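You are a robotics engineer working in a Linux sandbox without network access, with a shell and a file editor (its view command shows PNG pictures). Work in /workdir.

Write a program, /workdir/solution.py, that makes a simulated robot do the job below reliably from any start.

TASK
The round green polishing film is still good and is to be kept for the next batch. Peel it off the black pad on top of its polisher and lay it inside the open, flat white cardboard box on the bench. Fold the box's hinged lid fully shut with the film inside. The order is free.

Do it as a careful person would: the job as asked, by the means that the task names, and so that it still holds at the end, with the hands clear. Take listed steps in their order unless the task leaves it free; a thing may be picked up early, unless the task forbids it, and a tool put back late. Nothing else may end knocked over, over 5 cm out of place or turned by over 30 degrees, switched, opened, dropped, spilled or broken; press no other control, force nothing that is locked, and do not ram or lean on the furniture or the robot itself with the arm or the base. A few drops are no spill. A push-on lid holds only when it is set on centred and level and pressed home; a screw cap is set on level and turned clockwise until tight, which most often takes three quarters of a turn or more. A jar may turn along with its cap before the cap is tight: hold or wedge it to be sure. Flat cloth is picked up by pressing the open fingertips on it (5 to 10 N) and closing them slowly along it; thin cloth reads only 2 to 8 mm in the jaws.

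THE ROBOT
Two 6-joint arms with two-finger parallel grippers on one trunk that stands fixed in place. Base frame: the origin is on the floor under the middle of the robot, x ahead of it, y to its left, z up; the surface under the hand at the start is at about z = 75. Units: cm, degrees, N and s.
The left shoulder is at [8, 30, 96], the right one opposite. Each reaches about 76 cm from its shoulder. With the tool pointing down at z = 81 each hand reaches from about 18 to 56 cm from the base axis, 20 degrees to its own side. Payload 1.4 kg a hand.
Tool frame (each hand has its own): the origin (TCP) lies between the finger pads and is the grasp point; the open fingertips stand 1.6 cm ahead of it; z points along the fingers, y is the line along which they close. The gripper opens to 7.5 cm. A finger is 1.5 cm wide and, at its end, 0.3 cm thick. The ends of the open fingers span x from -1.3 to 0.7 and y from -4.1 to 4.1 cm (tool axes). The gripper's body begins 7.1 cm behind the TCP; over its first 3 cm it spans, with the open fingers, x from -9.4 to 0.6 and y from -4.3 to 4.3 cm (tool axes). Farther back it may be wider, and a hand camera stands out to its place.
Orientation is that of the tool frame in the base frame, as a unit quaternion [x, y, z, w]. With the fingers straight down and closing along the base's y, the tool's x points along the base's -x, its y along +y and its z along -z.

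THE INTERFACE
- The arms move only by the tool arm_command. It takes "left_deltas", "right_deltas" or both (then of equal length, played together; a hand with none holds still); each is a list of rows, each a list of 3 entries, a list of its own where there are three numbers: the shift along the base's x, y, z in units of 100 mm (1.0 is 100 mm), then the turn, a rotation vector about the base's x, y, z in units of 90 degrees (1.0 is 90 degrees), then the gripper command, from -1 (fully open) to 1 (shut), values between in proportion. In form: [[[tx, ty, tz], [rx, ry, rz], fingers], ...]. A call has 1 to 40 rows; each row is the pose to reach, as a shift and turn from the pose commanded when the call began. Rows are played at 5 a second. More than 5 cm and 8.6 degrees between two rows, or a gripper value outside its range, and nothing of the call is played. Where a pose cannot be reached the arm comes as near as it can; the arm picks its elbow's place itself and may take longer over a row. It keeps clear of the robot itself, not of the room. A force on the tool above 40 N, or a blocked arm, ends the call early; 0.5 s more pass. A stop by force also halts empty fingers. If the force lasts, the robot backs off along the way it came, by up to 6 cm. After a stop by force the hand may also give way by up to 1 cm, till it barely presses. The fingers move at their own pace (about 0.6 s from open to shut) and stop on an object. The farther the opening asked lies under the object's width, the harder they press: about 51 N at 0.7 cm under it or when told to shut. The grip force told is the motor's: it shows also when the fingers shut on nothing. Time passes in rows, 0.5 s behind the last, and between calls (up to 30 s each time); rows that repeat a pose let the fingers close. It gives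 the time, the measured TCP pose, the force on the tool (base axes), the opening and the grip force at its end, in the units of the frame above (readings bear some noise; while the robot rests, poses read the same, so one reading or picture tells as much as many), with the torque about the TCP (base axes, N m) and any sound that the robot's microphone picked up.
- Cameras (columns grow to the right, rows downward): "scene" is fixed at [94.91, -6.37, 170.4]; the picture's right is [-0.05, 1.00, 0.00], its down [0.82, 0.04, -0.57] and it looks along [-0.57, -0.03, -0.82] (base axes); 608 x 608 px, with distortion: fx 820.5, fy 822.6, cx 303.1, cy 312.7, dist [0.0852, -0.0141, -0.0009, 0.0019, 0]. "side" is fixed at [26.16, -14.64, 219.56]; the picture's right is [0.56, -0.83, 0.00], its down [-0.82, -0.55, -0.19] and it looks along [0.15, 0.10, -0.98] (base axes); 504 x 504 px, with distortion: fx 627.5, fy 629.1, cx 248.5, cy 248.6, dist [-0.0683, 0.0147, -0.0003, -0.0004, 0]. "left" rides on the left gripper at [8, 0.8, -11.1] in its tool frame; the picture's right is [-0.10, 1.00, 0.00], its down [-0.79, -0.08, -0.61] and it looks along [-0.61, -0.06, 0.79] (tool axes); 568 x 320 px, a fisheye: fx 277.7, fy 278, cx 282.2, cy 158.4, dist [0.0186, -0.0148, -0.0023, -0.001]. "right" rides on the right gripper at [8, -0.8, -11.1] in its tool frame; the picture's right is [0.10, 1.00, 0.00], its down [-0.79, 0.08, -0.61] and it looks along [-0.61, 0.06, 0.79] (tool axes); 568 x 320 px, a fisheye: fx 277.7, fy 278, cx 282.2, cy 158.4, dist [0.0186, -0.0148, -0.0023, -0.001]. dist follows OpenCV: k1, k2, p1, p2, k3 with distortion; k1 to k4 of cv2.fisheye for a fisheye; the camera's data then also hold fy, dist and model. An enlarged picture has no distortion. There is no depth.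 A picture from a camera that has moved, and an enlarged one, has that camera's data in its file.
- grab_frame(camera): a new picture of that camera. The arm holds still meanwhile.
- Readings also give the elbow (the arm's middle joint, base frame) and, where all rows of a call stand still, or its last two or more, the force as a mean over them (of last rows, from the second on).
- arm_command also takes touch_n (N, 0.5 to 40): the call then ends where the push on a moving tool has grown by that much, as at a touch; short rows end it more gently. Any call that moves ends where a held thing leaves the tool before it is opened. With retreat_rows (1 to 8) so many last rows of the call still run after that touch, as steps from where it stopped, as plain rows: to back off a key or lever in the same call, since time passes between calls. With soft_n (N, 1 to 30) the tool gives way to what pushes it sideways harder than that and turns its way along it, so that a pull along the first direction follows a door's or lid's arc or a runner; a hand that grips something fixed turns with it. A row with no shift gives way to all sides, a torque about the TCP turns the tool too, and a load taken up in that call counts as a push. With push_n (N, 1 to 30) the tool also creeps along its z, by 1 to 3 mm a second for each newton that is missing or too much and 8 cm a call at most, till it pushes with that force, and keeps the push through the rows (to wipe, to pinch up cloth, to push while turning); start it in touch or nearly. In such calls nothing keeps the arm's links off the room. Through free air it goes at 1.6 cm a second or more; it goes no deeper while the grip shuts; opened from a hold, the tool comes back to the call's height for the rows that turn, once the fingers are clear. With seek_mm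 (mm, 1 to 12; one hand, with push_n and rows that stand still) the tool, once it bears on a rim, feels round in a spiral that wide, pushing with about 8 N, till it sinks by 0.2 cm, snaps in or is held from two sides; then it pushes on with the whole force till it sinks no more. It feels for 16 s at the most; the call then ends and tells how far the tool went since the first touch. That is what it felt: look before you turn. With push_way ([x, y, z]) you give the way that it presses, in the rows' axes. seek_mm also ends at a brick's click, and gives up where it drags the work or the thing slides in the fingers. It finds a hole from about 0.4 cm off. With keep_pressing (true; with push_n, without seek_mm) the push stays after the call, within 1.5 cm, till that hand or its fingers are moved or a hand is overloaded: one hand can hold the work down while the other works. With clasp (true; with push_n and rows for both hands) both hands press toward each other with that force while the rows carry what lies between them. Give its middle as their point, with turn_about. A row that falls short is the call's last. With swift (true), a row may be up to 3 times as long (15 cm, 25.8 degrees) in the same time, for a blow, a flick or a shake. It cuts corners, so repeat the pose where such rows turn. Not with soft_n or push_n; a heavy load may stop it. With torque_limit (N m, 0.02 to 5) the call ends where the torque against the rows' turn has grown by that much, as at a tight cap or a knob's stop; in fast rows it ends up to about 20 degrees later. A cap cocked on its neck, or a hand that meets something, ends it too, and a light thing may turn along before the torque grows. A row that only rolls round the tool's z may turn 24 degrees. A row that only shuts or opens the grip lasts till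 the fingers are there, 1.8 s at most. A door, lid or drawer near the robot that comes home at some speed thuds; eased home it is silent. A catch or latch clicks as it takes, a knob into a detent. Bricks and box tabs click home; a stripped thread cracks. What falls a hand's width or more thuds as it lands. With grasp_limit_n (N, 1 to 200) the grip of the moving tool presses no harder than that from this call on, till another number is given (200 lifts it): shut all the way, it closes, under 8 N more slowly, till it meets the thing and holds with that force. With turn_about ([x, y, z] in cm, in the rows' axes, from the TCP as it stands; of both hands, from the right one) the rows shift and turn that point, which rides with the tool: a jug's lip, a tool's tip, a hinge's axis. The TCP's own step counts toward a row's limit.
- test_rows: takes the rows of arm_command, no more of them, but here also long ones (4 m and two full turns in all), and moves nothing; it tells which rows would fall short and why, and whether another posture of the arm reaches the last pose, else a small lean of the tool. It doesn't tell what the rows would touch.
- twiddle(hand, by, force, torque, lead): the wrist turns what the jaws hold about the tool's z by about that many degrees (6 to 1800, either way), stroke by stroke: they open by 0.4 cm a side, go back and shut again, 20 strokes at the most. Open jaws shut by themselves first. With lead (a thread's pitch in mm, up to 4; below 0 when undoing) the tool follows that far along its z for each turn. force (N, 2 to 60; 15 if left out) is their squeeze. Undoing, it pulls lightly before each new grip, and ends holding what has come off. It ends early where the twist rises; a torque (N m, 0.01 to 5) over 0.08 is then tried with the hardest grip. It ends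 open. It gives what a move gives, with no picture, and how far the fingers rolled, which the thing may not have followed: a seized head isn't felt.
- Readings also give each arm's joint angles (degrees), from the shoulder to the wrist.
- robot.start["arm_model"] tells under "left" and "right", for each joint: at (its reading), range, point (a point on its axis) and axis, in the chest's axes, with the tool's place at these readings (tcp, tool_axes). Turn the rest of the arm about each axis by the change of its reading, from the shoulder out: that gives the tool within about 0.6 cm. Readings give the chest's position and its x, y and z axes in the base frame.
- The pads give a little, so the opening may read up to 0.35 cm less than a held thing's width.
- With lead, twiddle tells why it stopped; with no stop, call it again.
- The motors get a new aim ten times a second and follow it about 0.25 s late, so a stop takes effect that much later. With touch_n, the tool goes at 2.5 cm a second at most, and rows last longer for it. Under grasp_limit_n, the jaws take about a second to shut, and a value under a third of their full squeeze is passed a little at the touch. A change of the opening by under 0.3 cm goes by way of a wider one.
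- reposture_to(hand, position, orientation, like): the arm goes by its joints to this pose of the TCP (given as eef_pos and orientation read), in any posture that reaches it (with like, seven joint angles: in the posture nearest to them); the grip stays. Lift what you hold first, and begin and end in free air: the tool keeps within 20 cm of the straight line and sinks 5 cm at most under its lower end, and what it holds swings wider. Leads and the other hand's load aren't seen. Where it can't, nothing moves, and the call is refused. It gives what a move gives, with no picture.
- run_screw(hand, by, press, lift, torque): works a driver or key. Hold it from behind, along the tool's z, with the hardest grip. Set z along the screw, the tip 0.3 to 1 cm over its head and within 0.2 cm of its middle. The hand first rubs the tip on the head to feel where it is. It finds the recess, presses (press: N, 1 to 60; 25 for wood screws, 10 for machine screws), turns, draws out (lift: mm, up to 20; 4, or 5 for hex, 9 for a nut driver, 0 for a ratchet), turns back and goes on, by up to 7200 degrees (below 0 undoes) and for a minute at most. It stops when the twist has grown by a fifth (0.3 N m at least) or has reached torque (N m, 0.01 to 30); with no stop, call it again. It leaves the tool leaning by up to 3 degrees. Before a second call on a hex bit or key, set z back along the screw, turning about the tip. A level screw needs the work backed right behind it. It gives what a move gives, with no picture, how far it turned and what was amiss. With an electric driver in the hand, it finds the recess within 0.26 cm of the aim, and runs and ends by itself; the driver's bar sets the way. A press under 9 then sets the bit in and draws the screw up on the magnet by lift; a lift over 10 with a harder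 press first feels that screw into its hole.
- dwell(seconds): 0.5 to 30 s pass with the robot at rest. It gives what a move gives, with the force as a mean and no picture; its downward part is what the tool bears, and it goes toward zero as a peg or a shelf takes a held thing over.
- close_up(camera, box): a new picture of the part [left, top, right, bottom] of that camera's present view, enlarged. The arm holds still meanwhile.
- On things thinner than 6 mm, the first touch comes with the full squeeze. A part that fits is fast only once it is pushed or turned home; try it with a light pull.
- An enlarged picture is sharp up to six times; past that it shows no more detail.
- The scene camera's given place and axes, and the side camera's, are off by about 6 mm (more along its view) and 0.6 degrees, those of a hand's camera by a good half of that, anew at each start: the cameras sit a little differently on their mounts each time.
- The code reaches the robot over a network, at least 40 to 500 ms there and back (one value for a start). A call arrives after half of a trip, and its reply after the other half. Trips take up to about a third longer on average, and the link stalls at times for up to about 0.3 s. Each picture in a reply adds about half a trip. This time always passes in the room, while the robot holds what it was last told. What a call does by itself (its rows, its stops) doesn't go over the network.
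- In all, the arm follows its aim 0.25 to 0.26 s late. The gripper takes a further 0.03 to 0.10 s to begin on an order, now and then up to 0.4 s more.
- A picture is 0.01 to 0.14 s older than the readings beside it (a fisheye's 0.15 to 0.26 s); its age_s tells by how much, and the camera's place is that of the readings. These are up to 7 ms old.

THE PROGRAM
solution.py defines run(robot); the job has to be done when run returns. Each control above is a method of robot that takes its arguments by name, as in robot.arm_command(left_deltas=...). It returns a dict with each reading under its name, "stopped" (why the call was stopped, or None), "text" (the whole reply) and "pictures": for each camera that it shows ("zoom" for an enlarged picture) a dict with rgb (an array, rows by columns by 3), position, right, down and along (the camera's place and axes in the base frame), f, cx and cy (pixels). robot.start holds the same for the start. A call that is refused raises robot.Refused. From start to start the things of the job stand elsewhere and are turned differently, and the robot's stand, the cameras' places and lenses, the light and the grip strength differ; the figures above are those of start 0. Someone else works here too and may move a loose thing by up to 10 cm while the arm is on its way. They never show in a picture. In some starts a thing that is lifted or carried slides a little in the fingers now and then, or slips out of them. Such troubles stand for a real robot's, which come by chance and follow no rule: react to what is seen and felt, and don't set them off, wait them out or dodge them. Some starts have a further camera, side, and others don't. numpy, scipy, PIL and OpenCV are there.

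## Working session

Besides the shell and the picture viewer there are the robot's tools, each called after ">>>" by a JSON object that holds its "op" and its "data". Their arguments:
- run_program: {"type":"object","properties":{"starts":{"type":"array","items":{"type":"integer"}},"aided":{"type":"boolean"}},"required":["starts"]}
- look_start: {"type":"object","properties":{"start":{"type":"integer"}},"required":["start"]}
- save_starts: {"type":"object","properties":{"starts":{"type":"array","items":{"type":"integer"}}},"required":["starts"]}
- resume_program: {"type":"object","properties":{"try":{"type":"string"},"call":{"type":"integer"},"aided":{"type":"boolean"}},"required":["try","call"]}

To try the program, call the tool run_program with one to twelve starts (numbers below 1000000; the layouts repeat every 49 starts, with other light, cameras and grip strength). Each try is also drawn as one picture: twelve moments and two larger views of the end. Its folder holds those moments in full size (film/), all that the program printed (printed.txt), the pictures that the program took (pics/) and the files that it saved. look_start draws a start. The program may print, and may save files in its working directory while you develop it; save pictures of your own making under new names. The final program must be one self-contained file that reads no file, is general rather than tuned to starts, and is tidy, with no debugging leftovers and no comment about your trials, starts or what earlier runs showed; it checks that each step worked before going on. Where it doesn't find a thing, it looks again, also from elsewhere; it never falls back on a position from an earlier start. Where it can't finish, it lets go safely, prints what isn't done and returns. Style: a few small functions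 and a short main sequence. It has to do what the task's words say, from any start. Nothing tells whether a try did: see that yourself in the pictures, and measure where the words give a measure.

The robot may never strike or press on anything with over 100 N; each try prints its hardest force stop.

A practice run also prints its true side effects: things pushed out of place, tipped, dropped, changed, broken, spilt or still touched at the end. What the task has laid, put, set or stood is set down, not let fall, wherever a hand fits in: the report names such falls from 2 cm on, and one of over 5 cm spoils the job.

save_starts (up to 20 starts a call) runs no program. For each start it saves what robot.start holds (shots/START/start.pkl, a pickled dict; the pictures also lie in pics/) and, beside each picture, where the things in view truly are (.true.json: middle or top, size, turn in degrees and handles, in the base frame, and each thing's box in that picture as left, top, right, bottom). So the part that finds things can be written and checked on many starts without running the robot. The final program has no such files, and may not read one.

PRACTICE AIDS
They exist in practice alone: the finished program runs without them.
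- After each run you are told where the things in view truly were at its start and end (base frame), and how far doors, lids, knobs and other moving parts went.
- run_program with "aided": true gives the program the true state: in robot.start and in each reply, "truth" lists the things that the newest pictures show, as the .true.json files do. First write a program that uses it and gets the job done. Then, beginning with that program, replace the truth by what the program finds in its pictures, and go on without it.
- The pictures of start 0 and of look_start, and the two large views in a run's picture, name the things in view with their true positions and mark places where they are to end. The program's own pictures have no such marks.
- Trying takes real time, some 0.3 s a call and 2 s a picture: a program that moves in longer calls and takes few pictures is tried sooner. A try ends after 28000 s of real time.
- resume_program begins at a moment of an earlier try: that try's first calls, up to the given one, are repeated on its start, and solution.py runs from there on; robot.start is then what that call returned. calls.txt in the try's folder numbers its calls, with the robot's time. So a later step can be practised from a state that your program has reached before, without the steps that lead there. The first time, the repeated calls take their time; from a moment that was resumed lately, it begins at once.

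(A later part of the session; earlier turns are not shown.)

>>> {"op": "run_program", "data": {"starts": [7031,7032,7033,7034,7035,7036,7037,7038,7039,7040,7041,7042]}}

```text
start 7031: the program ran to its end; ended at 244 s after 109 calls; force stops 0; side effects: none; picture: runs/088_start7031/film.png
truly, at the start (base frame, cm): polishing film middle [76.9, 17.6, 101.9]; lapping film box middle [53.5, -1.3, 75.7], turned -167.0 degrees; film box lid middle [55.9, -12.1, 82.3], turned to 125.0 degrees (shut 0.0, open 125.0); bottle cap middle [52.8, 19.8, 90.2], turned -25.0 degrees; water bottle middle [52.8, 19.8, 82.8], turned -25.0 degrees; masking tape roll middle [47.4, 29.5, 76.0], turned -15.0 degrees; rubber polishing pad middle [60.2, 38.5, 81.5], turned -48.0 degrees; rubber polishing pad middle [60.5, 38.1, 81.5], turned -48.0 degrees; rubber polishing pad middle [60.9, 37.7, 81.5], turned -48.0 degrees; rubber polishing pad middle [61.3, 37.3, 81.5], turned -48.0 degrees; rubber polishing pad middle [61.7, 36.9, 81.5], turned -48.0 degrees; start key middle [34.8, 36.4, 87.0], slid to -0.0 (shut 0.0, open 0.1); mains switch middle [35.4, 33.1, 78.5], turned to 12.0 degrees (shut -12.0, open 12.0); clear plastic tub middle [63.6, 34.6, 78.7], turned -48.0 degrees; clear key middle [33.2, 38.0, 87.0], slid to -0.0 (shut 0.0, open 0.1); clear plastic bag middle [67.5, 30.6, 82.4]
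truly, at the end (base frame, cm): polishing film middle [53.5, -1.5, 75.4]; lapping film box middle [53.4, -1.3, 75.7], turned -167.0 degrees; film box lid middle [53.4, -1.2, 76.5], turned to -0.0 degrees (shut 0.0, open 125.0); front right clamp lever middle [40.5, 36.9, 104.3], turned to 112.0 degrees (shut 0.0, open 115.0); front left clamp lever middle [28.3, 49.6, 104.3], turned to 115.0 degrees (shut 0.0, open 115.0); jog key middle [31.6, 39.6, 87.0], slid to -0.0 (shut 0.0, open 0.1); clear key middle [33.2, 38.0, 87.0], slid to -0.0 (shut 0.0, open 0.1); down key middle [30.1, 41.2, 87.0], slid to -0.0 (shut 0.0, open 0.1); start key middle [34.8, 36.4, 87.0], slid to -0.0 (shut 0.0, open 0.1); up key middle [28.5, 42.8, 87.0], slid to -0.0 (shut 0.0, open 0.1); mode key middle [26.9, 44.4, 87.0], slid to -0.0 (shut 0.0, open 0.1); polishing film middle [41.9, 51.7, 101.9]; rubber polishing pad middle [41.9, 51.7, 101.6], turned -45.0 degrees; platen middle [41.9, 51.7, 100.8], turned to 0.0 degrees (shut 0.0, open 360.0); mains switch middle [35.4, 33.1, 78.5], turned to 12.0 degrees (shut -12.0, open 12.0); short-tailed cable coil middle [17.7, 28.0, 76.1], turned -45.0 degrees
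truly, parts that move: film box lid turns from 0 (shut) to 125 (open) degrees: 125 at the start, -0 to 125 on the way, -0 at the end; start key slides from 0 (shut) to 1 (open) mm: -0 at the start, -0 to -0 on the way, -0 at the end; mains switch turns from -12 (shut) to 12 (open) degrees: 12 at the start, 12 to 12 on the way, 12 at the end; clear key slides from 0 (shut) to 1 (open) mm: -0 at the start, -0 to -0 on the way, -0 at the end; jog key slides from 0 (shut) to 1 (open) mm: -0 at the start, -0 to -0 on the way, -0 at the end; front left clamp lever turns from 0 (shut) to 115 (open) degrees: 0 at the start, 0 to 115 on the way, 115 at the end; platen turns from 0 (shut) to 360 (open) degrees: 0 at the start, 0 to 0 on the way, 0 at the end; front right clamp lever turns from 0 (shut) to 115 (open) degrees: 112 at the start, 0 to 112 on the way, 112 at the end
Done: the film lies in the box and the lid is shut.

start 7032: the program ran to its end; ended at 235 s after 107 calls; force stops 0; side effects: none; picture: runs/088_start7032/film.png
truly, at the start (base frame, cm): polishing film middle [71.8, -6.9, 101.9]; lapping film box middle [44.3, -2.2, 75.7], turned -6.0 degrees; film box lid middle [45.5, 8.8, 82.3], turned to 125.0 degrees (shut 0.0, open 125.0); start key middle [55.4, 36.2, 87.0], slid to -0.0 (shut 0.0, open 0.1); waste water tub middle [51.0, -38.5, 80.0], turned -90.0 degrees; mains switch middle [53.4, 33.4, 78.5], turned to 12.0 degrees (shut -12.0, open 12.0); short-tailed cable coil middle [37.4, 42.3, 76.1], turned -90.0 degrees; up key middle [55.4, 45.1, 87.0], slid to -0.0 (shut 0.0, open 0.1); mains switch middle [53.9, -15.2, 78.5], turned to 12.0 degrees (shut -12.0, open 12.0); mode key middle [55.4, 47.4, 87.0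], slid to -0.0 (shut 0.0, open 0.1); start key middle [55.9, -12.5, 87.0], slid to -0.0 (shut 0.0, open 0.1); masking tape roll middle [59.4, 22.3, 76.0], turned -60.0 degrees; bottle cap middle [56.3, 11.7, 90.2], turned -70.0 degrees; front right clamp lever middle [59.7, 32.4, 104.3], turned to 112.0 degrees (shut 0.0, open 115.0); water bottle middle [56.3, 11.7, 82.8], turned -70.0 degrees; clear key middle [55.9, -10.3, 87.0], slid to -0.0 (shut 0.0, open 0.1)
truly, at the end (base frame, cm): polishing film middle [44.6, -2.0, 75.4]; lapping film box middle [44.3, -2.2, 75.7], turned -6.0 degrees; film box lid middle [44.3, -2.3, 76.5], turned to -0.0 degrees (shut 0.0, open 125.0); front left clamp lever middle [61.4, 3.6, 104.3], turned to 0.0 degrees (shut 0.0, open 115.0); bottle cap middle [56.3, 11.7, 90.2], turned -70.0 degrees; mode key middle [56.1, -1.3, 87.0], slid to -0.0 (shut 0.0, open 0.1); up key middle [56.0, -3.5, 87.0], slid to -0.0 (shut 0.0, open 0.1); down key middle [56.0, -5.8, 87.0], slid to -0.0 (shut 0.0, open 0.1); jog key middle [56.0, -8.0, 87.0], slid to -0.0 (shut 0.0, open 0.1); clear key middle [55.9, -10.3, 87.0], slid to -0.0 (shut 0.0, open 0.1); water bottle middle [56.3, 11.7, 82.8], turned -70.0 degrees; front right clamp lever middle [59.7, 32.4, 104.3], turned to 112.0 degrees (shut 0.0, open 115.0); front right clamp lever middle [61.9, -17.9, 104.3], turned to 0.0 degrees (shut 0.0, open 115.0); start key middle [55.9, -12.5, 87.0], slid to -0.0 (shut 0.0, open 0.1); rubber polishing pad middle [71.8, -6.9, 101.6], turned -90.0 degrees; platen middle [71.8, -6.9, 100.8], turned to -0.0 degrees (shut 0.0, open 360.0)
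truly, parts that move: film box lid turns from 0 (shut) to 125 (open) degrees: 125 at the start, -0 to 125 on the way, -0 at the end; start key slides from 0 (shut) to 1 (open) mm: -0 at the start, -0 to -0 on the way, -0 at the end; mains switch turns from -12 (shut) to 12 (open) degrees: 12 at the start, 12 to 12 on the way, 12 at the end; up key slides from 0 (shut) to 1 (open) mm: -0 at the start, -0 to -0 on the way, -0 at the end; mains switch turns from -12 (shut) to 12 (open) degrees: 12 at the start, 12 to 12 on the way, 12 at the end; mode key slides from 0 (shut) to 1 (open) mm: -0 at the start, -0 to -0 on the way, -0 at the end; front right clamp lever turns from 0 (shut) to 115 (open) degrees: 112 at the start, 0 to 112 on the way, 0 at the end; clear key slides from 0 (shut) to 1 (open) mm: -0 at the start, -0 to -0 on the way, -0 at the end
Done: the film lies in the box and the lid is shut.

start 7033: the program ran to its end; ended at 217 s after 106 calls; force stops 0; side effects: none; picture: runs/088_start7033/film.png
truly, at the start (base frame, cm): polishing film middle [71.8, -1.9, 101.9]; lapping film box middle [43.0, 1.8, 75.7], turned 30.0 degrees; film box lid middle [37.4, 11.4, 82.3], turned to 125.0 degrees (shut 0.0, open 125.0); waste water tub middle [51.0, -33.5, 80.0], turned -90.0 degrees; mains switch middle [53.4, 38.4, 78.5], turned to 12.0 degrees (shut -12.0, open 12.0); start key middle [55.4, 41.2, 87.0], slid to -0.0 (shut 0.0, open 0.1); clear key middle [55.4, 43.4, 87.0], slid to -0.0 (shut 0.0, open 0.1); bottle cap middle [56.3, 16.7, 90.2], turned -70.0 degrees; short-tailed cable coil middle [37.4, 47.3, 76.1], turned -90.0 degrees; jog key middle [55.4, 45.6, 87.0], slid to -0.0 (shut 0.0, open 0.1);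 water bottle middle [56.3, 16.7, 82.8], turned -70.0 degrees; masking tape roll middle [59.4, 27.3, 76.0], turned -60.0 degrees; down key middle [55.4, 47.9, 87.0], slid to -0.0 (shut 0.0, open 0.1); up key middle [55.4, 50.1, 87.0], slid to -0.0 (shut 0.0, open 0.1); front right clamp lever middle [59.7, 37.4, 104.3], turned to 112.0 degrees (shut 0.0, open 115.0); mains switch middle [53.9, -10.2, 78.5], turned to 12.0 degrees (shut -12.0, open 12.0)
truly, at the end (base frame, cm): polishing film middle [43.5, 1.8, 75.4]; lapping film box middle [43.2, 1.6, 75.7], turned 31.0 degrees; film box lid middle [43.2, 1.5, 76.5], turned to -0.0 degrees (shut 0.0, open 125.0); front left clamp lever middle [61.4, 8.6, 104.3], turned to 0.0 degrees (shut 0.0, open 115.0); bottle cap middle [56.3, 16.7, 90.2], turned -70.0 degrees; mode key middle [56.1, 3.7, 87.0], slid to -0.0 (shut 0.0, open 0.1); up key middle [56.0, 1.5, 87.0], slid to -0.0 (shut 0.0, open 0.1); down key middle [56.0, -0.8, 87.0], slid to -0.0 (shut 0.0, open 0.1); jog key middle [56.0, -3.0, 87.0], slid to -0.0 (shut 0.0, open 0.1); clear key middle [55.9, -5.3, 87.0], slid to -0.0 (shut 0.0, open 0.1); start key middle [55.9, -7.5, 87.0], slid to -0.0 (shut 0.0, open 0.1); front right clamp lever middle [61.9, -12.9, 104.3], turned to 0.0 degrees (shut 0.0, open 115.0); water bottle middle [56.3, 16.7, 82.8], turned -70.0 degrees; rubber polishing pad middle [71.8, -1.9, 101.6], turned -90.0 degrees; platen middle [71.8, -1.9, 100.8], turned to -0.0 degrees (shut 0.0, open 360.0); front right clamp lever middle [59.7, 37.4, 104.3], turned to 112.0 degrees (shut 0.0, open 115.0)
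truly, parts that move: film box lid turns from 0 (shut) to 125 (open) degrees: 125 at the start, -0 to 125 on the way, -0 at the end; mains switch turns from -12 (shut) to 12 (open) degrees: 12 at the start, 12 to 12 on the way, 12 at the end; start key slides from 0 (shut) to 1 (open) mm: -0 at the start, -0 to -0 on the way, -0 at the end; clear key slides from 0 (shut) to 1 (open) mm: -0 at the start, -0 to -0 on the way, -0 at the end; jog key slides from 0 (shut) to 1 (open) mm: -0 at the start, -0 to -0 on the way, -0 at the end; down key slides from 0 (shut) to 1 (open) mm: -0 at the start, -0 to -0 on the way, -0 at the end; up key slides from 0 (shut) to 1 (open) mm: -0 at the start, -0 to -0 on the way, -0 at the end; front right clamp lever turns from 0 (shut) to 115 (open) degrees: 112 at the start, 0 to 112 on the way, 0 at the end
Done: the film lies in the box and the lid is shut.

start 7034: the program ran to its end; ended at 185 s after 99 calls; force stops 0; side effects: none; picture: runs/088_start7034/film.png
truly, at the start (base frame, cm): polishing film middle [66.8, 3.1, 101.9]; lapping film box middle [37.7, 6.3, 75.7], turned 157.0 degrees; film box lid middle [33.4, -3.9, 82.3], turned to 125.0 degrees (shut 0.0, open 125.0); waste water tub middle [46.0, -28.5, 80.0], turned -90.0 degrees; bottle cap middle [51.3, 21.7, 90.2], turned -70.0 degrees; water bottle middle [51.3, 21.7, 82.8], turned -70.0 degrees; mains switch middle [48.4, 43.4, 78.5], turned to 12.0 degrees (shut -12.0, open 12.0); masking tape roll middle [54.4, 32.3, 76.0], turned -60.0 degrees; start key middle [50.4, 46.2, 87.0], slid to -0.0 (shut 0.0, open 0.1); clear key middle [50.4, 48.4, 87.0], slid to -0.0 (shut 0.0, open 0.1); jog key middle [50.4, 50.6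, 87.0], slid to -0.0 (shut 0.0, open 0.1); bottle cap middle [61.0, -40.5, 90.2], turned -70.0 degrees; mode key middle [51.1, 8.7, 87.0], slid to -0.0 (shut 0.0, open 0.1); water bottle middle [61.0, -40.5, 82.8], turned -70.0 degrees; front right clamp lever middle [54.7, 42.4, 104.3], turned to 112.0 degrees (shut 0.0, open 115.0); down key middle [50.4, 52.9, 87.0], slid to -0.0 (shut 0.0, open 0.1)
truly, at the end (base frame, cm): polishing film middle [38.6, 6.1, 75.4]; lapping film box middle [38.3, 6.2, 75.7], turned 157.0 degrees; film box lid middle [38.3, 6.3, 76.5], turned to -0.0 degrees (shut 0.0, open 125.0); front left clamp lever middle [56.4, 13.6, 104.3], turned to 0.0 degrees (shut 0.0, open 115.0); bottle cap middle [51.3, 21.7, 90.2], turned -70.0 degrees; mode key middle [51.1, 8.7, 87.0], slid to -0.0 (shut 0.0, open 0.1); up key middle [51.0, 6.5, 87.0], slid to -0.0 (shut 0.0, open 0.1); down key middle [51.0, 4.2, 87.0], slid to -0.0 (shut 0.0, open 0.1); jog key middle [51.0, 2.0, 87.0], slid to -0.0 (shut 0.0, open 0.1); clear key middle [50.9, -0.3, 87.0], slid to -0.0 (shut 0.0, open 0.1); start key middle [50.9, -2.5, 87.0], slid to -0.0 (shut 0.0, open 0.1); water bottle middle [51.3, 21.7, 82.8], turned -70.0 degrees; front right clamp lever middle [56.9, -7.9, 104.3], turned to 0.0 degrees (shut 0.0, open 115.0); rubber polishing pad middle [66.8, 3.1, 101.6], turned -90.0 degrees; platen middle [66.8, 3.1, 100.8], turned to -0.0 degrees (shut 0.0, open 360.0); second fibre polisher middle [63.6, 2.8, 91.2], turned -91.0 degrees
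truly, parts that move: film box lid turns from 0 (shut) to 125 (open) degrees: 125 at the start, -0 to 125 on the way, -0 at the end; mains switch turns from -12 (shut) to 12 (open) degrees: 12 at the start, 12 to 12 on the way, 12 at the end; start key slides from 0 (shut) to 1 (open) mm: -0 at the start, -0 to -0 on the way, -0 at the end; clear key slides from 0 (shut) to 1 (open) mm: -0 at the start, -0 to -0 on the way, -0 at the end; jog key slides from 0 (shut) to 1 (open) mm: -0 at the start, -0 to -0 on the way, -0 at the end; mode key slides from 0 (shut) to 1 (open) mm: -0 at the start, -0 to -0 on the way, -0 at the end; front right clamp lever turns from 0 (shut) to 115 (open) degrees: 112 at the start, 0 to 112 on the way, 0 at the end; down key slides from 0 (shut) to 1 (open) mm: -0 at the start, -0 to -0 on the way, -0 at the end
Done: the film lies in the box and the lid is shut.

start 7035: the program ran to its end; ended at 190 s after 98 calls; force stops 0; side effects: none; picture: runs/088_start7035/film.png
truly, at the start (base frame, cm): polishing film middle [71.8, 3.1, 101.9]; lapping film box middle [42.3, 12.4, 75.7], turned 4.0 degrees; film box lid middle [41.5, 23.4, 82.3], turned to 125.0 degrees (shut 0.0, open 125.0); waste water tub middle [51.0, -28.5, 80.0], turned -90.0 degrees; short-tailed cable coil middle [37.4, 52.3, 76.1], turned -90.0 degrees; bottle cap middle [56.3, 21.7, 90.2], turned -70.0 degrees; water bottle middle [56.3, 21.7, 82.8], turned -70.0 degrees; mains switch middle [53.4, 43.4, 78.5], turned to 12.0 degrees (shut -12.0, open 12.0); bottle cap middle [66.0, -40.5, 90.2], turned -70.0 degrees; water bottle middle [66.0, -40.5, 82.8], turned -70.0 degrees; start key middle [55.4, 46.2, 87.0], slid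 to -0.0 (shut 0.0, open 0.1); mains switch middle [53.9, -5.2, 78.5], turned to 12.0 degrees (shut -12.0, open 12.0); clear key middle [55.4, 48.4, 87.0], slid to -0.0 (shut 0.0, open 0.1); masking tape roll middle [59.4, 32.3, 76.0], turned -60.0 degrees; start key middle [55.9, -2.5, 87.0], slid to -0.0 (shut 0.0, open 0.1); jog key middle [55.4, 50.6, 87.0], slid to -0.0 (shut 0.0, open 0.1)
truly, at the end (base frame, cm): polishing film middle [42.8, 12.1, 75.4]; lapping film box middle [42.5, 12.1, 75.7], turned 4.0 degrees; film box lid middle [42.5, 12.0, 76.5], turned to -0.0 degrees (shut 0.0, open 125.0); front left clamp lever middle [61.4, 13.6, 104.3], turned to 0.0 degrees (shut 0.0, open 115.0); bottle cap middle [56.3, 21.7, 90.2], turned -70.0 degrees; mode key middle [56.1, 8.7, 87.0], slid to -0.0 (shut 0.0, open 0.1); up key middle [56.0, 6.5, 87.0], slid to -0.0 (shut 0.0, open 0.1); water bottle middle [56.3, 21.7, 82.8], turned -70.0 degrees; down key middle [56.0, 4.2, 87.0], slid to -0.0 (shut 0.0, open 0.1); front right clamp lever middle [59.7, 42.4, 104.3], turned to 112.0 degrees (shut 0.0, open 115.0); jog key middle [56.0, 2.0, 87.0], slid to -0.0 (shut 0.0, open 0.1); clear key middle [55.9, -0.3, 87.0], slid to -0.0 (shut 0.0, open 0.1); start key middle [55.9, -2.5, 87.0], slid to -0.0 (shut 0.0, open 0.1); rubber polishing pad middle [71.8, 3.1, 101.6], turned -90.0 degrees; platen middle [71.8, 3.1, 100.8], turned to -0.0 degrees (shut 0.0, open 360.0); front right clamp lever middle [61.9, -7.9, 104.3], turned to 0.0 degrees (shut 0.0, open 115.0)
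truly, parts that move: film box lid turns from 0 (shut) to 125 (open) degrees: 125 at the start, -0 to 125 on the way, -0 at the end; mains switch turns from -12 (shut) to 12 (open) degrees: 12 at the start, 12 to 12 on the way, 12 at the end; start key slides from 0 (shut) to 1 (open) mm: -0 at the start, -0 to -0 on the way, -0 at the end; mains switch turns from -12 (shut) to 12 (open) degrees: 12 at the start, 12 to 12 on the way, 12 at the end; clear key slides from 0 (shut) to 1 (open) mm: -0 at the start, -0 to -0 on the way, -0 at the end; jog key slides from 0 (shut) to 1 (open) mm: -0 at the start, -0 to -0 on the way, -0 at the end; mains switch turns from -12 (shut) to 12 (open) degrees: 12 at the start, 12 to 12 on the way, 12 at the end; front right clamp lever turns from 0 (shut) to 115 (open) degrees: 0 at the start, 0 to 112 on the way, 112 at the end
Done: the film lies in the box and the lid is shut.

start 7036: the program ran to its end; ended at 189 s after 95 calls; force stops 0; side effects: none; picture: runs/088_start7036/film.png
truly, at the start (base frame, cm): polishing film middle [66.8, -1.9, 101.9]; lapping film box middle [35.3, -0.8, 75.7], turned -180.0 degrees; film box lid middle [35.4, -11.9, 82.3], turned to 125.0 degrees (shut 0.0, open 125.0); waste water tub middle [46.0, -33.5, 80.0], turned -90.0 degrees; mains switch middle [48.4, 38.4, 78.5], turned to 12.0 degrees (shut -12.0, open 12.0); clear key middle [50.4, 43.4, 87.0], slid to -0.0 (shut 0.0, open 0.1); bottle cap middle [51.3, 16.7, 90.2], turned -70.0 degrees; water bottle middle [51.3, 16.7, 82.8], turned -70.0 degrees; jog key middle [50.4, 45.6, 87.0], slid to -0.0 (shut 0.0, open 0.1); masking tape roll middle [54.4, 27.3, 76.0], turned -60.0 degrees; down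 key middle [50.4, 47.9, 87.0], slid to -0.0 (shut 0.0, open 0.1); short-tailed cable coil middle [32.4, 47.3, 76.1], turned -90.0 degrees; up key middle [50.4, 50.1, 87.0], slid to -0.0 (shut 0.0, open 0.1); front right clamp lever middle [54.7, 37.4, 104.3], turned to 112.0 degrees (shut 0.0, open 115.0); mains switch middle [48.9, -10.2, 78.5], turned to 12.0 degrees (shut -12.0, open 12.0); mode key middle [50.4, 52.4, 87.0], slid to -0.0 (shut 0.0, open 0.1)
truly, at the end (base frame, cm): polishing film middle [35.6, -0.7, 75.4]; lapping film box middle [35.3, -0.8, 75.7], turned -180.0 degrees; film box lid middle [35.3, -0.7, 76.5], turned to -0.0 degrees (shut 0.0, open 125.0); front right clamp lever middle [56.9, -12.9, 104.3], turned to 0.0 degrees (shut 0.0, open 115.0); start key middle [50.9, -7.5, 87.0], slid to -0.0 (shut 0.0, open 0.1); clear key middle [50.9, -5.3, 87.0], slid to -0.0 (shut 0.0, open 0.1); jog key middle [51.0, -3.0, 87.0], slid to -0.0 (shut 0.0, open 0.1); down key middle [51.0, -0.8, 87.0], slid to -0.0 (shut 0.0, open 0.1); up key middle [51.0, 1.5, 87.0], slid to -0.0 (shut 0.0, open 0.1); front left clamp lever middle [56.4, 8.6, 104.3], turned to 0.0 degrees (shut 0.0, open 115.0); mode key middle [51.1, 3.7, 87.0], slid to -0.0 (shut 0.0, open 0.1); platen crank middle [66.1, -2.2, 100.0], turned to 0.0 degrees (shut 0.0, open 360.0); rubber polishing pad middle [66.8, -1.9, 101.6], turned -90.0 degrees; platen middle [66.8, -1.9, 100.8], turned to -0.0 degrees (shut 0.0, open 360.0); mains switch middle [48.9, -10.2, 78.5], turned to 12.0 degrees (shut -12.0, open 12.0); second fibre polisher middle [63.6, -2.2, 91.2], turned -91.0 degrees
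truly, parts that move: film box lid turns from 0 (shut) to 125 (open) degrees: 125 at the start, -0 to 125 on the way, -0 at the end; mains switch turns from -12 (shut) to 12 (open) degrees: 12 at the start, 12 to 12 on the way, 12 at the end; clear key slides from 0 (shut) to 1 (open) mm: -0 at the start, -0 to -0 on the way, -0 at the end; jog key slides from 0 (shut) to 1 (open) mm: -0 at the start, -0 to -0 on the way, -0 at the end; down key slides from 0 (shut) to 1 (open) mm: -0 at the start, -0 to -0 on the way, -0 at the end; up key slides from 0 (shut) to 1 (open) mm: -0 at the start, -0 to -0 on the way, -0 at the end; front right clamp lever turns from 0 (shut) to 115 (open) degrees: 112 at the start, 0 to 112 on the way, 0 at the end; mains switch turns from -12 (shut) to 12 (open) degrees: 12 at the start, 12 to 12 on the way, 12 at the end
Done: the film lies in the box and the lid is shut.

start 7037: the program ran to its end; ended at 219 s after 104 calls; force stops 0; side effects: none; picture: runs/088_start7037/film.png
truly, at the start (base frame, cm): polishing film middle [71.8, -1.9, 101.9]; lapping film box middle [40.5, 5.6, 75.7], turned -178.0 degrees; film box lid middle [40.8, -5.5, 82.3], turned to 125.0 degrees (shut 0.0, open 125.0); waste water tub middle [51.0, -33.5, 80.0], turned -90.0 degrees; mains switch middle [53.4, 38.4, 78.5], turned to 12.0 degrees (shut -12.0, open 12.0); start key middle [55.4, 41.2, 87.0], slid to -0.0 (shut 0.0, open 0.1); clear key middle [55.4, 43.4, 87.0], slid to -0.0 (shut 0.0, open 0.1); bottle cap middle [56.3, 16.7, 90.2], turned -70.0 degrees; short-tailed cable coil middle [37.4, 47.3, 76.1], turned -90.0 degrees; jog key middle [55.4, 45.6, 87.0], slid to -0.0 (shut 0.0, open 0.1);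 water bottle middle [56.3, 16.7, 82.8], turned -70.0 degrees; masking tape roll middle [59.4, 27.3, 76.0], turned -60.0 degrees; down key middle [55.4, 47.9, 87.0], slid to -0.0 (shut 0.0, open 0.1); up key middle [55.4, 50.1, 87.0], slid to -0.0 (shut 0.0, open 0.1); mains switch middle [53.9, -10.2, 78.5], turned to 12.0 degrees (shut -12.0, open 12.0); front right clamp lever middle [59.7, 37.4, 104.3], turned to 112.0 degrees (shut 0.0, open 115.0)
truly, at the end (base frame, cm): polishing film middle [40.8, 5.7, 75.4]; lapping film box middle [40.5, 5.6, 75.7], turned -178.0 degrees; film box lid middle [40.5, 5.7, 76.5], turned to -0.0 degrees (shut 0.0, open 125.0); front right clamp lever middle [61.9, -12.9, 104.3], turned to 0.0 degrees (shut 0.0, open 115.0); front left clamp lever middle [61.4, 8.6, 104.3], turned to 0.0 degrees (shut 0.0, open 115.0); clear key middle [55.9, -5.3, 87.0], slid to -0.0 (shut 0.0, open 0.1); jog key middle [56.0, -3.0, 87.0], slid to -0.0 (shut 0.0, open 0.1); start key middle [55.9, -7.5, 87.0], slid to -0.0 (shut 0.0, open 0.1); down key middle [56.0, -0.8, 87.0], slid to -0.0 (shut 0.0, open 0.1); up key middle [56.0, 1.5, 87.0], slid to -0.0 (shut 0.0, open 0.1); mode key middle [56.1, 3.7, 87.0], slid to -0.0 (shut 0.0, open 0.1); platen crank middle [71.1, -2.2, 100.0], turned to 0.0 degrees (shut 0.0, open 360.0); rubber polishing pad middle [71.8, -1.9, 101.6], turned -90.0 degrees; platen middle [71.8, -1.9, 100.8], turned to -0.0 degrees (shut 0.0, open 360.0); bottle cap middle [56.3, 16.7, 90.2], turned -70.0 degrees; mains switch middle [53.9, -10.2, 78.5], turned to 12.0 degrees (shut -12.0, open 12.0)
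truly, parts that move: film box lid turns from 0 (shut) to 125 (open) degrees: 125 at the start, -0 to 125 on the way, -0 at the end; mains switch turns from -12 (shut) to 12 (open) degrees: 12 at the start, 12 to 12 on the way, 12 at the end; start key slides from 0 (shut) to 1 (open) mm: -0 at the start, -0 to -0 on the way, -0 at the end; clear key slides from 0 (shut) to 1 (open) mm: -0 at the start, -0 to -0 on the way, -0 at the end; jog key slides from 0 (shut) to 1 (open) mm: -0 at the start, -0 to -0 on the way, -0 at the end; down key slides from 0 (shut) to 1 (open) mm: -0 at the start, -0 to -0 on the way, -0 at the end; up key slides from 0 (shut) to 1 (open) mm: -0 at the start, -0 to -0 on the way, -0 at the end; mains switch turns from -12 (shut) to 12 (open) degrees: 12 at the start, 12 to 12 on the way, 12 at the end
Done: the film lies in the box and the lid is shut.

start 7038: the program ran to its end; ended at 226 s after 113 calls; force stops 0; side effects: none; picture: runs/088_start7038/film.png
truly, at the start (base frame, cm): polishing film middle [71.8, -6.9, 101.9]; lapping film box middle [45.1, -3.5, 75.7], turned 4.0 degrees; film box lid middle [44.3, 7.5, 82.3], turned to 125.0 degrees (shut 0.0, open 125.0); waste water tub middle [51.0, -38.5, 80.0], turned -90.0 degrees; mains switch middle [53.4, 33.4, 78.5], turned to 12.0 degrees (shut -12.0, open 12.0); short-tailed cable coil middle [37.4, 42.3, 76.1], turned -90.0 degrees; up key middle [55.4, 45.1, 87.0], slid to -0.0 (shut 0.0, open 0.1); mains switch middle [53.9, -15.2, 78.5], turned to 12.0 degrees (shut -12.0, open 12.0); mode key middle [55.4, 47.4, 87.0], slid to -0.0 (shut 0.0, open 0.1); start key middle [55.9, -12.5, 87.0], slid to -0.0 (shut 0.0, open 0.1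); masking tape roll middle [59.4, 22.3, 76.0], turned -60.0 degrees; bottle cap middle [56.3, 11.7, 90.2], turned -70.0 degrees; front right clamp lever middle [59.7, 32.4, 104.3], turned to 112.0 degrees (shut 0.0, open 115.0); water bottle middle [56.3, 11.7, 82.8], turned -70.0 degrees; clear key middle [55.9, -10.3, 87.0], slid to -0.0 (shut 0.0, open 0.1); cable tail middle [52.1, 50.4, 77.2]
truly, at the end (base frame, cm): polishing film middle [45.2, -3.3, 75.4]; lapping film box middle [45.1, -3.6, 75.7], turned 4.0 degrees; film box lid middle [45.1, -3.7, 76.5], turned to -0.0 degrees (shut 0.0, open 125.0); front left clamp lever middle [61.4, 3.6, 104.3], turned to 0.0 degrees (shut 0.0, open 115.0); bottle cap middle [56.3, 11.7, 90.2], turned -70.0 degrees; mode key middle [56.1, -1.3, 87.0], slid to -0.0 (shut 0.0, open 0.1); up key middle [56.0, -3.5, 87.0], slid to -0.0 (shut 0.0, open 0.1); down key middle [56.0, -5.8, 87.0], slid to -0.0 (shut 0.0, open 0.1); front right clamp lever middle [59.7, 32.4, 104.3], turned to 112.0 degrees (shut 0.0, open 115.0); jog key middle [56.0, -8.0, 87.0], slid to -0.0 (shut 0.0, open 0.1); water bottle middle [56.3, 11.7, 82.8], turned -70.0 degrees; clear key middle [55.9, -10.3, 87.0], slid to -0.0 (shut 0.0, open 0.1); front right clamp lever middle [61.9, -17.9, 104.3], turned to 0.0 degrees (shut 0.0, open 115.0); rubber polishing pad middle [71.8, -7.0, 101.6], turned -90.0 degrees; start key middle [55.9, -12.5, 87.0], slid to -0.0 (shut 0.0, open 0.1); platen middle [71.8, -6.9, 100.8], turned to -0.0 degrees (shut 0.0, open 360.0)
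truly, parts that move: film box lid turns from 0 (shut) to 125 (open) degrees: 125 at the start, -0 to 125 on the way, -0 at the end; mains switch turns from -12 (shut) to 12 (open) degrees: 12 at the start, 12 to 12 on the way, 12 at the end; up key slides from 0 (shut) to 1 (open) mm: -0 at the start, -0 to -0 on the way, -0 at the end; mains switch turns from -12 (shut) to 12 (open) degrees: 12 at the start, 12 to 12 on the way, 12 at the end; mode key slides from 0 (shut) to 1 (open) mm: -0 at the start, -0 to -0 on the way, -0 at the end; start key slides from 0 (shut) to 1 (open) mm: -0 at the start, -0 to -0 on the way, -0 at the end; front right clamp lever turns from 0 (shut) to 115 (open) degrees: 112 at the start, 0 to 112 on the way, 0 at the end; clear key slides from 0 (shut) to 1 (open) mm: -0 at the start, -0 to -0 on the way, -0 at the end
Done: the film lies in the box and the lid is shut.

start 7039: the program ran to its end; ended at 209 s after 97 calls; force stops 0; side effects: none; picture: runs/088_start7039/film.png
truly, at the start (base frame, cm): polishing film middle [71.8, 13.1, 101.9]; lapping film box middle [41.6, 11.4, 75.7], turned 71.0 degrees; film box lid middle [31.2, 15.1, 82.3], turned to 125.0 degrees (shut 0.0, open 125.0); bottle cap middle [56.3, 31.7, 90.2], turned -70.0 degrees; water bottle middle [56.3, 31.7, 82.8], turned -70.0 degrees; waste water tub middle [51.0, -18.5, 80.0], turned -90.0 degrees; mode key middle [56.1, 18.7, 87.0], slid to -0.0 (shut 0.0, open 0.1); up key middle [56.0, 16.5, 87.0], slid to -0.0 (shut 0.0, open 0.1); down key middle [56.0, 14.2, 87.0], slid to -0.0 (shut 0.0, open 0.1); jog key middle [56.0, 12.0, 87.0], slid to -0.0 (shut 0.0, open 0.1); clear key middle [55.9, 9.7, 87.0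], slid to -0.0 (shut 0.0, open 0.1); bottle cap middle [66.0, -30.5, 90.2], turned -70.0 degrees; masking tape roll middle [59.4, 42.3, 76.0], turned -60.0 degrees; water bottle middle [66.0, -30.5, 82.8], turned -70.0 degrees; front left clamp lever middle [61.4, 23.6, 104.3], turned to 0.0 degrees (shut 0.0, open 115.0); start key middle [55.9, 7.5, 87.0], slid to -0.0 (shut 0.0, open 0.1)
truly, at the end (base frame, cm): polishing film middle [42.4, 11.2, 75.4]; lapping film box middle [42.1, 11.2, 75.7], turned 71.0 degrees; film box lid middle [42.2, 11.2, 76.5], turned to -0.0 degrees (shut 0.0, open 125.0); front left clamp lever middle [61.4, 23.6, 104.3], turned to 0.0 degrees (shut 0.0, open 115.0); mode key middle [56.1, 18.7, 87.0], slid to -0.0 (shut 0.0, open 0.1); up key middle [56.0, 16.5, 87.0], slid to -0.0 (shut 0.0, open 0.1); down key middle [56.0, 14.2, 87.0], slid to -0.0 (shut 0.0, open 0.1); jog key middle [56.0, 12.0, 87.0], slid to -0.0 (shut 0.0, open 0.1); bottle cap middle [56.3, 31.7, 90.2], turned -70.0 degrees; clear key middle [55.9, 9.7, 87.0], slid to -0.0 (shut 0.0, open 0.1); start key middle [55.9, 7.5, 87.0], slid to -0.0 (shut 0.0, open 0.1); front right clamp lever middle [61.9, 2.1, 104.3], turned to 0.0 degrees (shut 0.0, open 115.0); rubber polishing pad middle [71.8, 13.1, 101.6], turned -90.0 degrees; platen middle [71.8, 13.1, 100.8], turned to -0.0 degrees (shut 0.0, open 360.0); water bottle middle [56.3, 31.7, 82.8], turned -70.0 degrees; second fibre polisher middle [68.6, 12.8, 91.2], turned -91.0 degrees
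truly, parts that move: film box lid turns from 0 (shut) to 125 (open) degrees: 125 at the start, -0 to 125 on the way, -0 at the end; mode key slides from 0 (shut) to 1 (open) mm: -0 at the start, -0 to -0 on the way, -0 at the end; up key slides from 0 (shut) to 1 (open) mm: -0 at the start, -0 to -0 on the way, -0 at the end; down key slides from 0 (shut) to 1 (open) mm: -0 at the start, -0 to -0 on the way, -0 at the end; jog key slides from 0 (shut) to 1 (open) mm: -0 at the start, -0 to -0 on the way, -0 at the end; clear key slides from 0 (shut) to 1 (open) mm: -0 at the start, -0 to -0 on the way, -0 at the end; front left clamp lever turns from 0 (shut) to 115 (open) degrees: 0 at the start, 0 to 0 on the way, 0 at the end; start key slides from 0 (shut) to 1 (open) mm: -0 at the start, -0 to -0 on the way, -0 at the end
Done: the film lies in the box and the lid is shut.

start 7040: the program ran to its end; ended at 193 s after 97 calls; force stops 0; side effects: none; picture: runs/088_start7040/film.png
truly, at the start (base frame, cm): polishing film middle [71.8, -6.9, 101.9]; lapping film box middle [42.2, -14.6, 75.7], turned 94.0 degrees; film box lid middle [31.2, -15.4, 82.3], turned to 125.0 degrees (shut 0.0, open 125.0); waste water tub middle [51.0, -38.5, 80.0], turned -90.0 degrees; mains switch middle [53.4, 33.4, 78.5], turned to 12.0 degrees (shut -12.0, open 12.0); short-tailed cable coil middle [37.4, 42.3, 76.1], turned -90.0 degrees; mains switch middle [53.9, -15.2, 78.5], turned to 12.0 degrees (shut -12.0, open 12.0); start key middle [55.9, -12.5, 87.0], slid to -0.0 (shut 0.0, open 0.1); masking tape roll middle [59.4, 22.3, 76.0], turned -60.0 degrees; bottle cap middle [56.3, 11.7, 90.2], turned -70.0 degrees; water bottle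 middle [56.3, 11.7, 82.8], turned -70.0 degrees; front right clamp lever middle [59.7, 32.4, 104.3], turned to 112.0 degrees (shut 0.0, open 115.0); clear key middle [55.9, -10.3, 87.0], slid to -0.0 (shut 0.0, open 0.1); cable tail middle [52.1, 50.4, 77.2]; jog key middle [56.0, -8.0, 87.0], slid to -0.0 (shut 0.0, open 0.1); cable tail middle [47.1, 55.0, 77.2]
truly, at the end (base frame, cm): polishing film middle [43.0, -14.2, 75.5]; lapping film box middle [42.7, -14.5, 75.7], turned 94.0 degrees; film box lid middle [42.8, -14.5, 76.5], turned to -0.0 degrees (shut 0.0, open 125.0); front right clamp lever middle [61.9, -17.9, 104.3], turned to 0.0 degrees (shut 0.0, open 115.0); start key middle [55.9, -12.5, 87.0], slid to -0.0 (shut 0.0, open 0.1); clear key middle [55.9, -10.3, 87.0], slid to -0.0 (shut 0.0, open 0.1); jog key middle [56.0, -8.0, 87.0], slid to -0.0 (shut 0.0, open 0.1); down key middle [56.0, -5.8, 87.0], slid to -0.0 (shut 0.0, open 0.1); up key middle [56.0, -3.5, 87.0], slid to -0.0 (shut 0.0, open 0.1); mains switch middle [53.9, -15.2, 78.5], turned to 12.0 degrees (shut -12.0, open 12.0); mode key middle [56.1, -1.3, 87.0], slid to -0.0 (shut 0.0, open 0.1); platen crank middle [71.1, -7.2, 100.0], turned to 0.0 degrees (shut 0.0, open 360.0); rubber polishing pad middle [71.8, -6.9, 101.6], turned -90.0 degrees; platen middle [71.8, -6.9, 100.8], turned to -0.0 degrees (shut 0.0, open 360.0); waste water tub middle [51.0, -38.5, 80.0], turned -90.0 degrees; front left clamp lever middle [61.4, 3.6, 104.3], turned to 0.0 degrees (shut 0.0, open 115.0)
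truly, parts that move: film box lid turns from 0 (shut) to 125 (open) degrees: 125 at the start, -0 to 125 on the way, -0 at the end; mains switch turns from -12 (shut) to 12 (open) degrees: 12 at the start, 12 to 12 on the way, 12 at the end; mains switch turns from -12 (shut) to 12 (open) degrees: 12 at the start, 12 to 12 on the way, 12 at the end; start key slides from 0 (shut) to 1 (open) mm: -0 at the start, -0 to -0 on the way, -0 at the end; front right clamp lever turns from 0 (shut) to 115 (open) degrees: 112 at the start, 0 to 112 on the way, 0 at the end; clear key slides from 0 (shut) to 1 (open) mm: -0 at the start, -0 to -0 on the way, -0 at the end; jog key slides from 0 (shut) to 1 (open) mm: -0 at the start, -0 to -0 on the way, -0 at the end; down key slides from 0 (shut) to 1 (open) mm: -0 at the start, -0 to -0 on the way, -0 at the end
Done: the film lies in the box and the lid is shut.

start 7041: the program ran to its end; ended at 212 s after 102 calls; force stops 0; side effects: none; picture: runs/088_start7041/film.png
truly, at the start (base frame, cm): polishing film middle [71.8, -6.9, 101.9]; lapping film box middle [43.7, -5.2, 75.7], turned 0.0 degrees; film box lid middle [43.6, 5.9, 82.3], turned to 125.0 degrees (shut 0.0, open 125.0); start key middle [55.4, 36.2, 87.0], slid to -0.0 (shut 0.0, open 0.1); waste water tub middle [51.0, -38.5, 80.0], turned -90.0 degrees; mains switch middle [53.4, 33.4, 78.5], turned to 12.0 degrees (shut -12.0, open 12.0); short-tailed cable coil middle [37.4, 42.3, 76.1], turned -90.0 degrees; clear key middle [55.4, 38.4, 87.0], slid to -0.0 (shut 0.0, open 0.1); up key middle [55.4, 45.1, 87.0], slid to -0.0 (shut 0.0, open 0.1); mains switch middle [53.9, -15.2, 78.5], turned to 12.0 degrees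 (shut -12.0, open 12.0); mode key middle [55.4, 47.4, 87.0], slid to -0.0 (shut 0.0, open 0.1); start key middle [55.9, -12.5, 87.0], slid to -0.0 (shut 0.0, open 0.1); masking tape roll middle [59.4, 22.3, 76.0], turned -60.0 degrees; bottle cap middle [56.3, 11.7, 90.2], turned -70.0 degrees; front right clamp lever middle [59.7, 32.4, 104.3], turned to 112.0 degrees (shut 0.0, open 115.0); water bottle middle [56.3, 11.7, 82.8], turned -70.0 degrees
truly, at the end (base frame, cm): polishing film middle [44.0, -4.8, 75.4]; lapping film box middle [43.7, -5.2, 75.7], turned 0.0 degrees; film box lid middle [43.7, -5.3, 76.5], turned to -0.0 degrees (shut 0.0, open 125.0); front left clamp lever middle [61.4, 3.6, 104.3], turned to 0.0 degrees (shut 0.0, open 115.0); bottle cap middle [56.3, 11.7, 90.2], turned -70.0 degrees; mode key middle [56.1, -1.3, 87.0], slid to -0.0 (shut 0.0, open 0.1); up key middle [56.0, -3.5, 87.0], slid to -0.0 (shut 0.0, open 0.1); down key middle [56.0, -5.8, 87.0], slid to -0.0 (shut 0.0, open 0.1); jog key middle [56.0, -8.0, 87.0], slid to -0.0 (shut 0.0, open 0.1); clear key middle [55.9, -10.3, 87.0], slid to -0.0 (shut 0.0, open 0.1); water bottle middle [56.3, 11.7, 82.8], turned -70.0 degrees; front right clamp lever middle [61.9, -17.9, 104.3], turned to 0.0 degrees (shut 0.0, open 115.0); front right clamp lever middle [59.7, 32.4, 104.3], turned to 112.0 degrees (shut 0.0, open 115.0); start key middle [55.9, -12.5, 87.0], slid to -0.0 (shut 0.0, open 0.1); rubber polishing pad middle [71.8, -6.9, 101.6], turned -90.0 degrees; platen middle [71.8, -6.9, 100.8], turned to -0.0 degrees (shut 0.0, open 360.0)
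truly, parts that move: film box lid turns from 0 (shut) to 125 (open) degrees: 125 at the start, -0 to 125 on the way, -0 at the end; start key slides from 0 (shut) to 1 (open) mm: -0 at the start, -0 to -0 on the way, -0 at the end; mains switch turns from -12 (shut) to 12 (open) degrees: 12 at the start, 12 to 12 on the way, 12 at the end; clear key slides from 0 (shut) to 1 (open) mm: -0 at the start, -0 to -0 on the way, -0 at the end; up key slides from 0 (shut) to 1 (open) mm: -0 at the start, -0 to -0 on the way, -0 at the end; mains switch turns from -12 (shut) to 12 (open) degrees: 12 at the start, 12 to 12 on the way, 12 at the end; mode key slides from 0 (shut) to 1 (open) mm: -0 at the start, -0 to -0 on the way, -0 at the end; front right clamp lever turns from 0 (shut) to 115 (open) degrees: 112 at the start, 0 to 112 on the way, 0 at the end
Done: the film lies in the box and the lid is shut.

start 7042: the program ran to its end; ended at 212 s after 105 calls; force stops 0; side effects: none; picture: runs/088_start7042/film.png
truly, at the start (base frame, cm): polishing film middle [66.8, -11.9, 101.9]; lapping film box middle [37.6, -2.9, 75.7], turned -12.0 degrees; film box lid middle [39.9, 7.9, 82.3], turned to 125.0 degrees (shut 0.0, open 125.0); short-tailed cable coil middle [32.4, 37.3, 76.1], turned -90.0 degrees; mains switch middle [48.9, -20.2, 78.5], turned to 12.0 degrees (shut -12.0, open 12.0); start key middle [50.9, -17.5, 87.0], slid to -0.0 (shut 0.0, open 0.1); waste water tub middle [46.0, -43.5, 80.0], turned -90.0 degrees; clear key middle [50.9, -15.3, 87.0], slid to -0.0 (shut 0.0, open 0.1); start key middle [50.4, 31.2, 87.0], slid to -0.0 (shut 0.0, open 0.1); clear key middle [50.4, 33.4, 87.0], slid to -0.0 (shut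 0.0, open 0.1); mains switch middle [48.4, 28.4, 78.5], turned to 12.0 degrees (shut -12.0, open 12.0); jog key middle [50.4, 35.6, 87.0], slid to -0.0 (shut 0.0, open 0.1); jog key middle [51.0, -13.0, 87.0], slid to -0.0 (shut 0.0, open 0.1); down key middle [50.4, 37.9, 87.0], slid to -0.0 (shut 0.0, open 0.1); up key middle [50.4, 40.1, 87.0], slid to -0.0 (shut 0.0, open 0.1); down key middle [51.0, -10.8, 87.0], slid to -0.0 (shut 0.0, open 0.1)
truly, at the end (base frame, cm): polishing film middle [37.9, -3.0, 75.4]; lapping film box middle [37.6, -3.1, 75.7], turned -11.0 degrees; film box lid middle [37.5, -3.2, 76.5], turned to -0.0 degrees (shut 0.0, open 125.0); front left clamp lever middle [56.4, -1.4, 104.3], turned to 0.0 degrees (shut 0.0, open 115.0); bottle cap middle [51.3, 6.7, 90.2], turned -70.0 degrees; mode key middle [51.1, -6.3, 87.0], slid to -0.0 (shut 0.0, open 0.1); up key middle [51.0, -8.5, 87.0], slid to -0.0 (shut 0.0, open 0.1); down key middle [51.0, -10.8, 87.0], slid to -0.0 (shut 0.0, open 0.1); water bottle middle [51.3, 6.7, 82.8], turned -70.0 degrees; jog key middle [51.0, -13.0, 87.0], slid to -0.0 (shut 0.0, open 0.1); front right clamp lever middle [54.7, 27.4, 104.3], turned to 112.0 degrees (shut 0.0, open 115.0); clear key middle [50.9, -15.3, 87.0], slid to -0.0 (shut 0.0, open 0.1); rubber polishing pad middle [66.8, -11.9, 101.6], turned -90.0 degrees; platen middle [66.8, -11.9, 100.8], turned to -0.0 degrees (shut 0.0, open 360.0); start key middle [50.9, -17.5, 87.0], slid to -0.0 (shut 0.0, open 0.1); front right clamp lever middle [56.9, -22.9, 104.3], turned to 0.0 degrees (shut 0.0, open 115.0)
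truly, parts that move: film box lid turns from 0 (shut) to 125 (open) degrees: 125 at the start, -0 to 125 on the way, -0 at the end; mains switch turns from -12 (shut) to 12 (open) degrees: 12 at the start, 12 to 12 on the way, 12 at the end; start key slides from 0 (shut) to 1 (open) mm: -0 at the start, -0 to -0 on the way, -0 at the end; clear key slides from 0 (shut) to 1 (open) mm: -0 at the start, -0 to -0 on the way, -0 at the end; mains switch turns from -12 (shut) to 12 (open) degrees: 12 at the start, 12 to 12 on the way, 12 at the end; jog key slides from 0 (shut) to 1 (open) mm: -0 at the start, -0 to -0 on the way, -0 at the end; down key slides from 0 (shut) to 1 (open) mm: -0 at the start, -0 to -0 on the way, -0 at the end; up key slides from 0 (shut) to 1 (open) mm: -0 at the start, -0 to -0 on the way, -0 at the end
Done: the film lies in the box and the lid is shut.
```

```bash
cd /workdir; md5sum solution.py dev/solution_v9_clean.py; wc -l solution.py; python3 -m py_compile solution.py && echo ok; ls
```

```text
16d2ddb16c5dacd57fe0d250747c9368  solution.py
16d2ddb16c5dacd57fe0d250747c9368  dev/solution_v9_clean.py
961 solution.py
ok
__pycache__
dev
pics
runs
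shots
solution.py
start0
```

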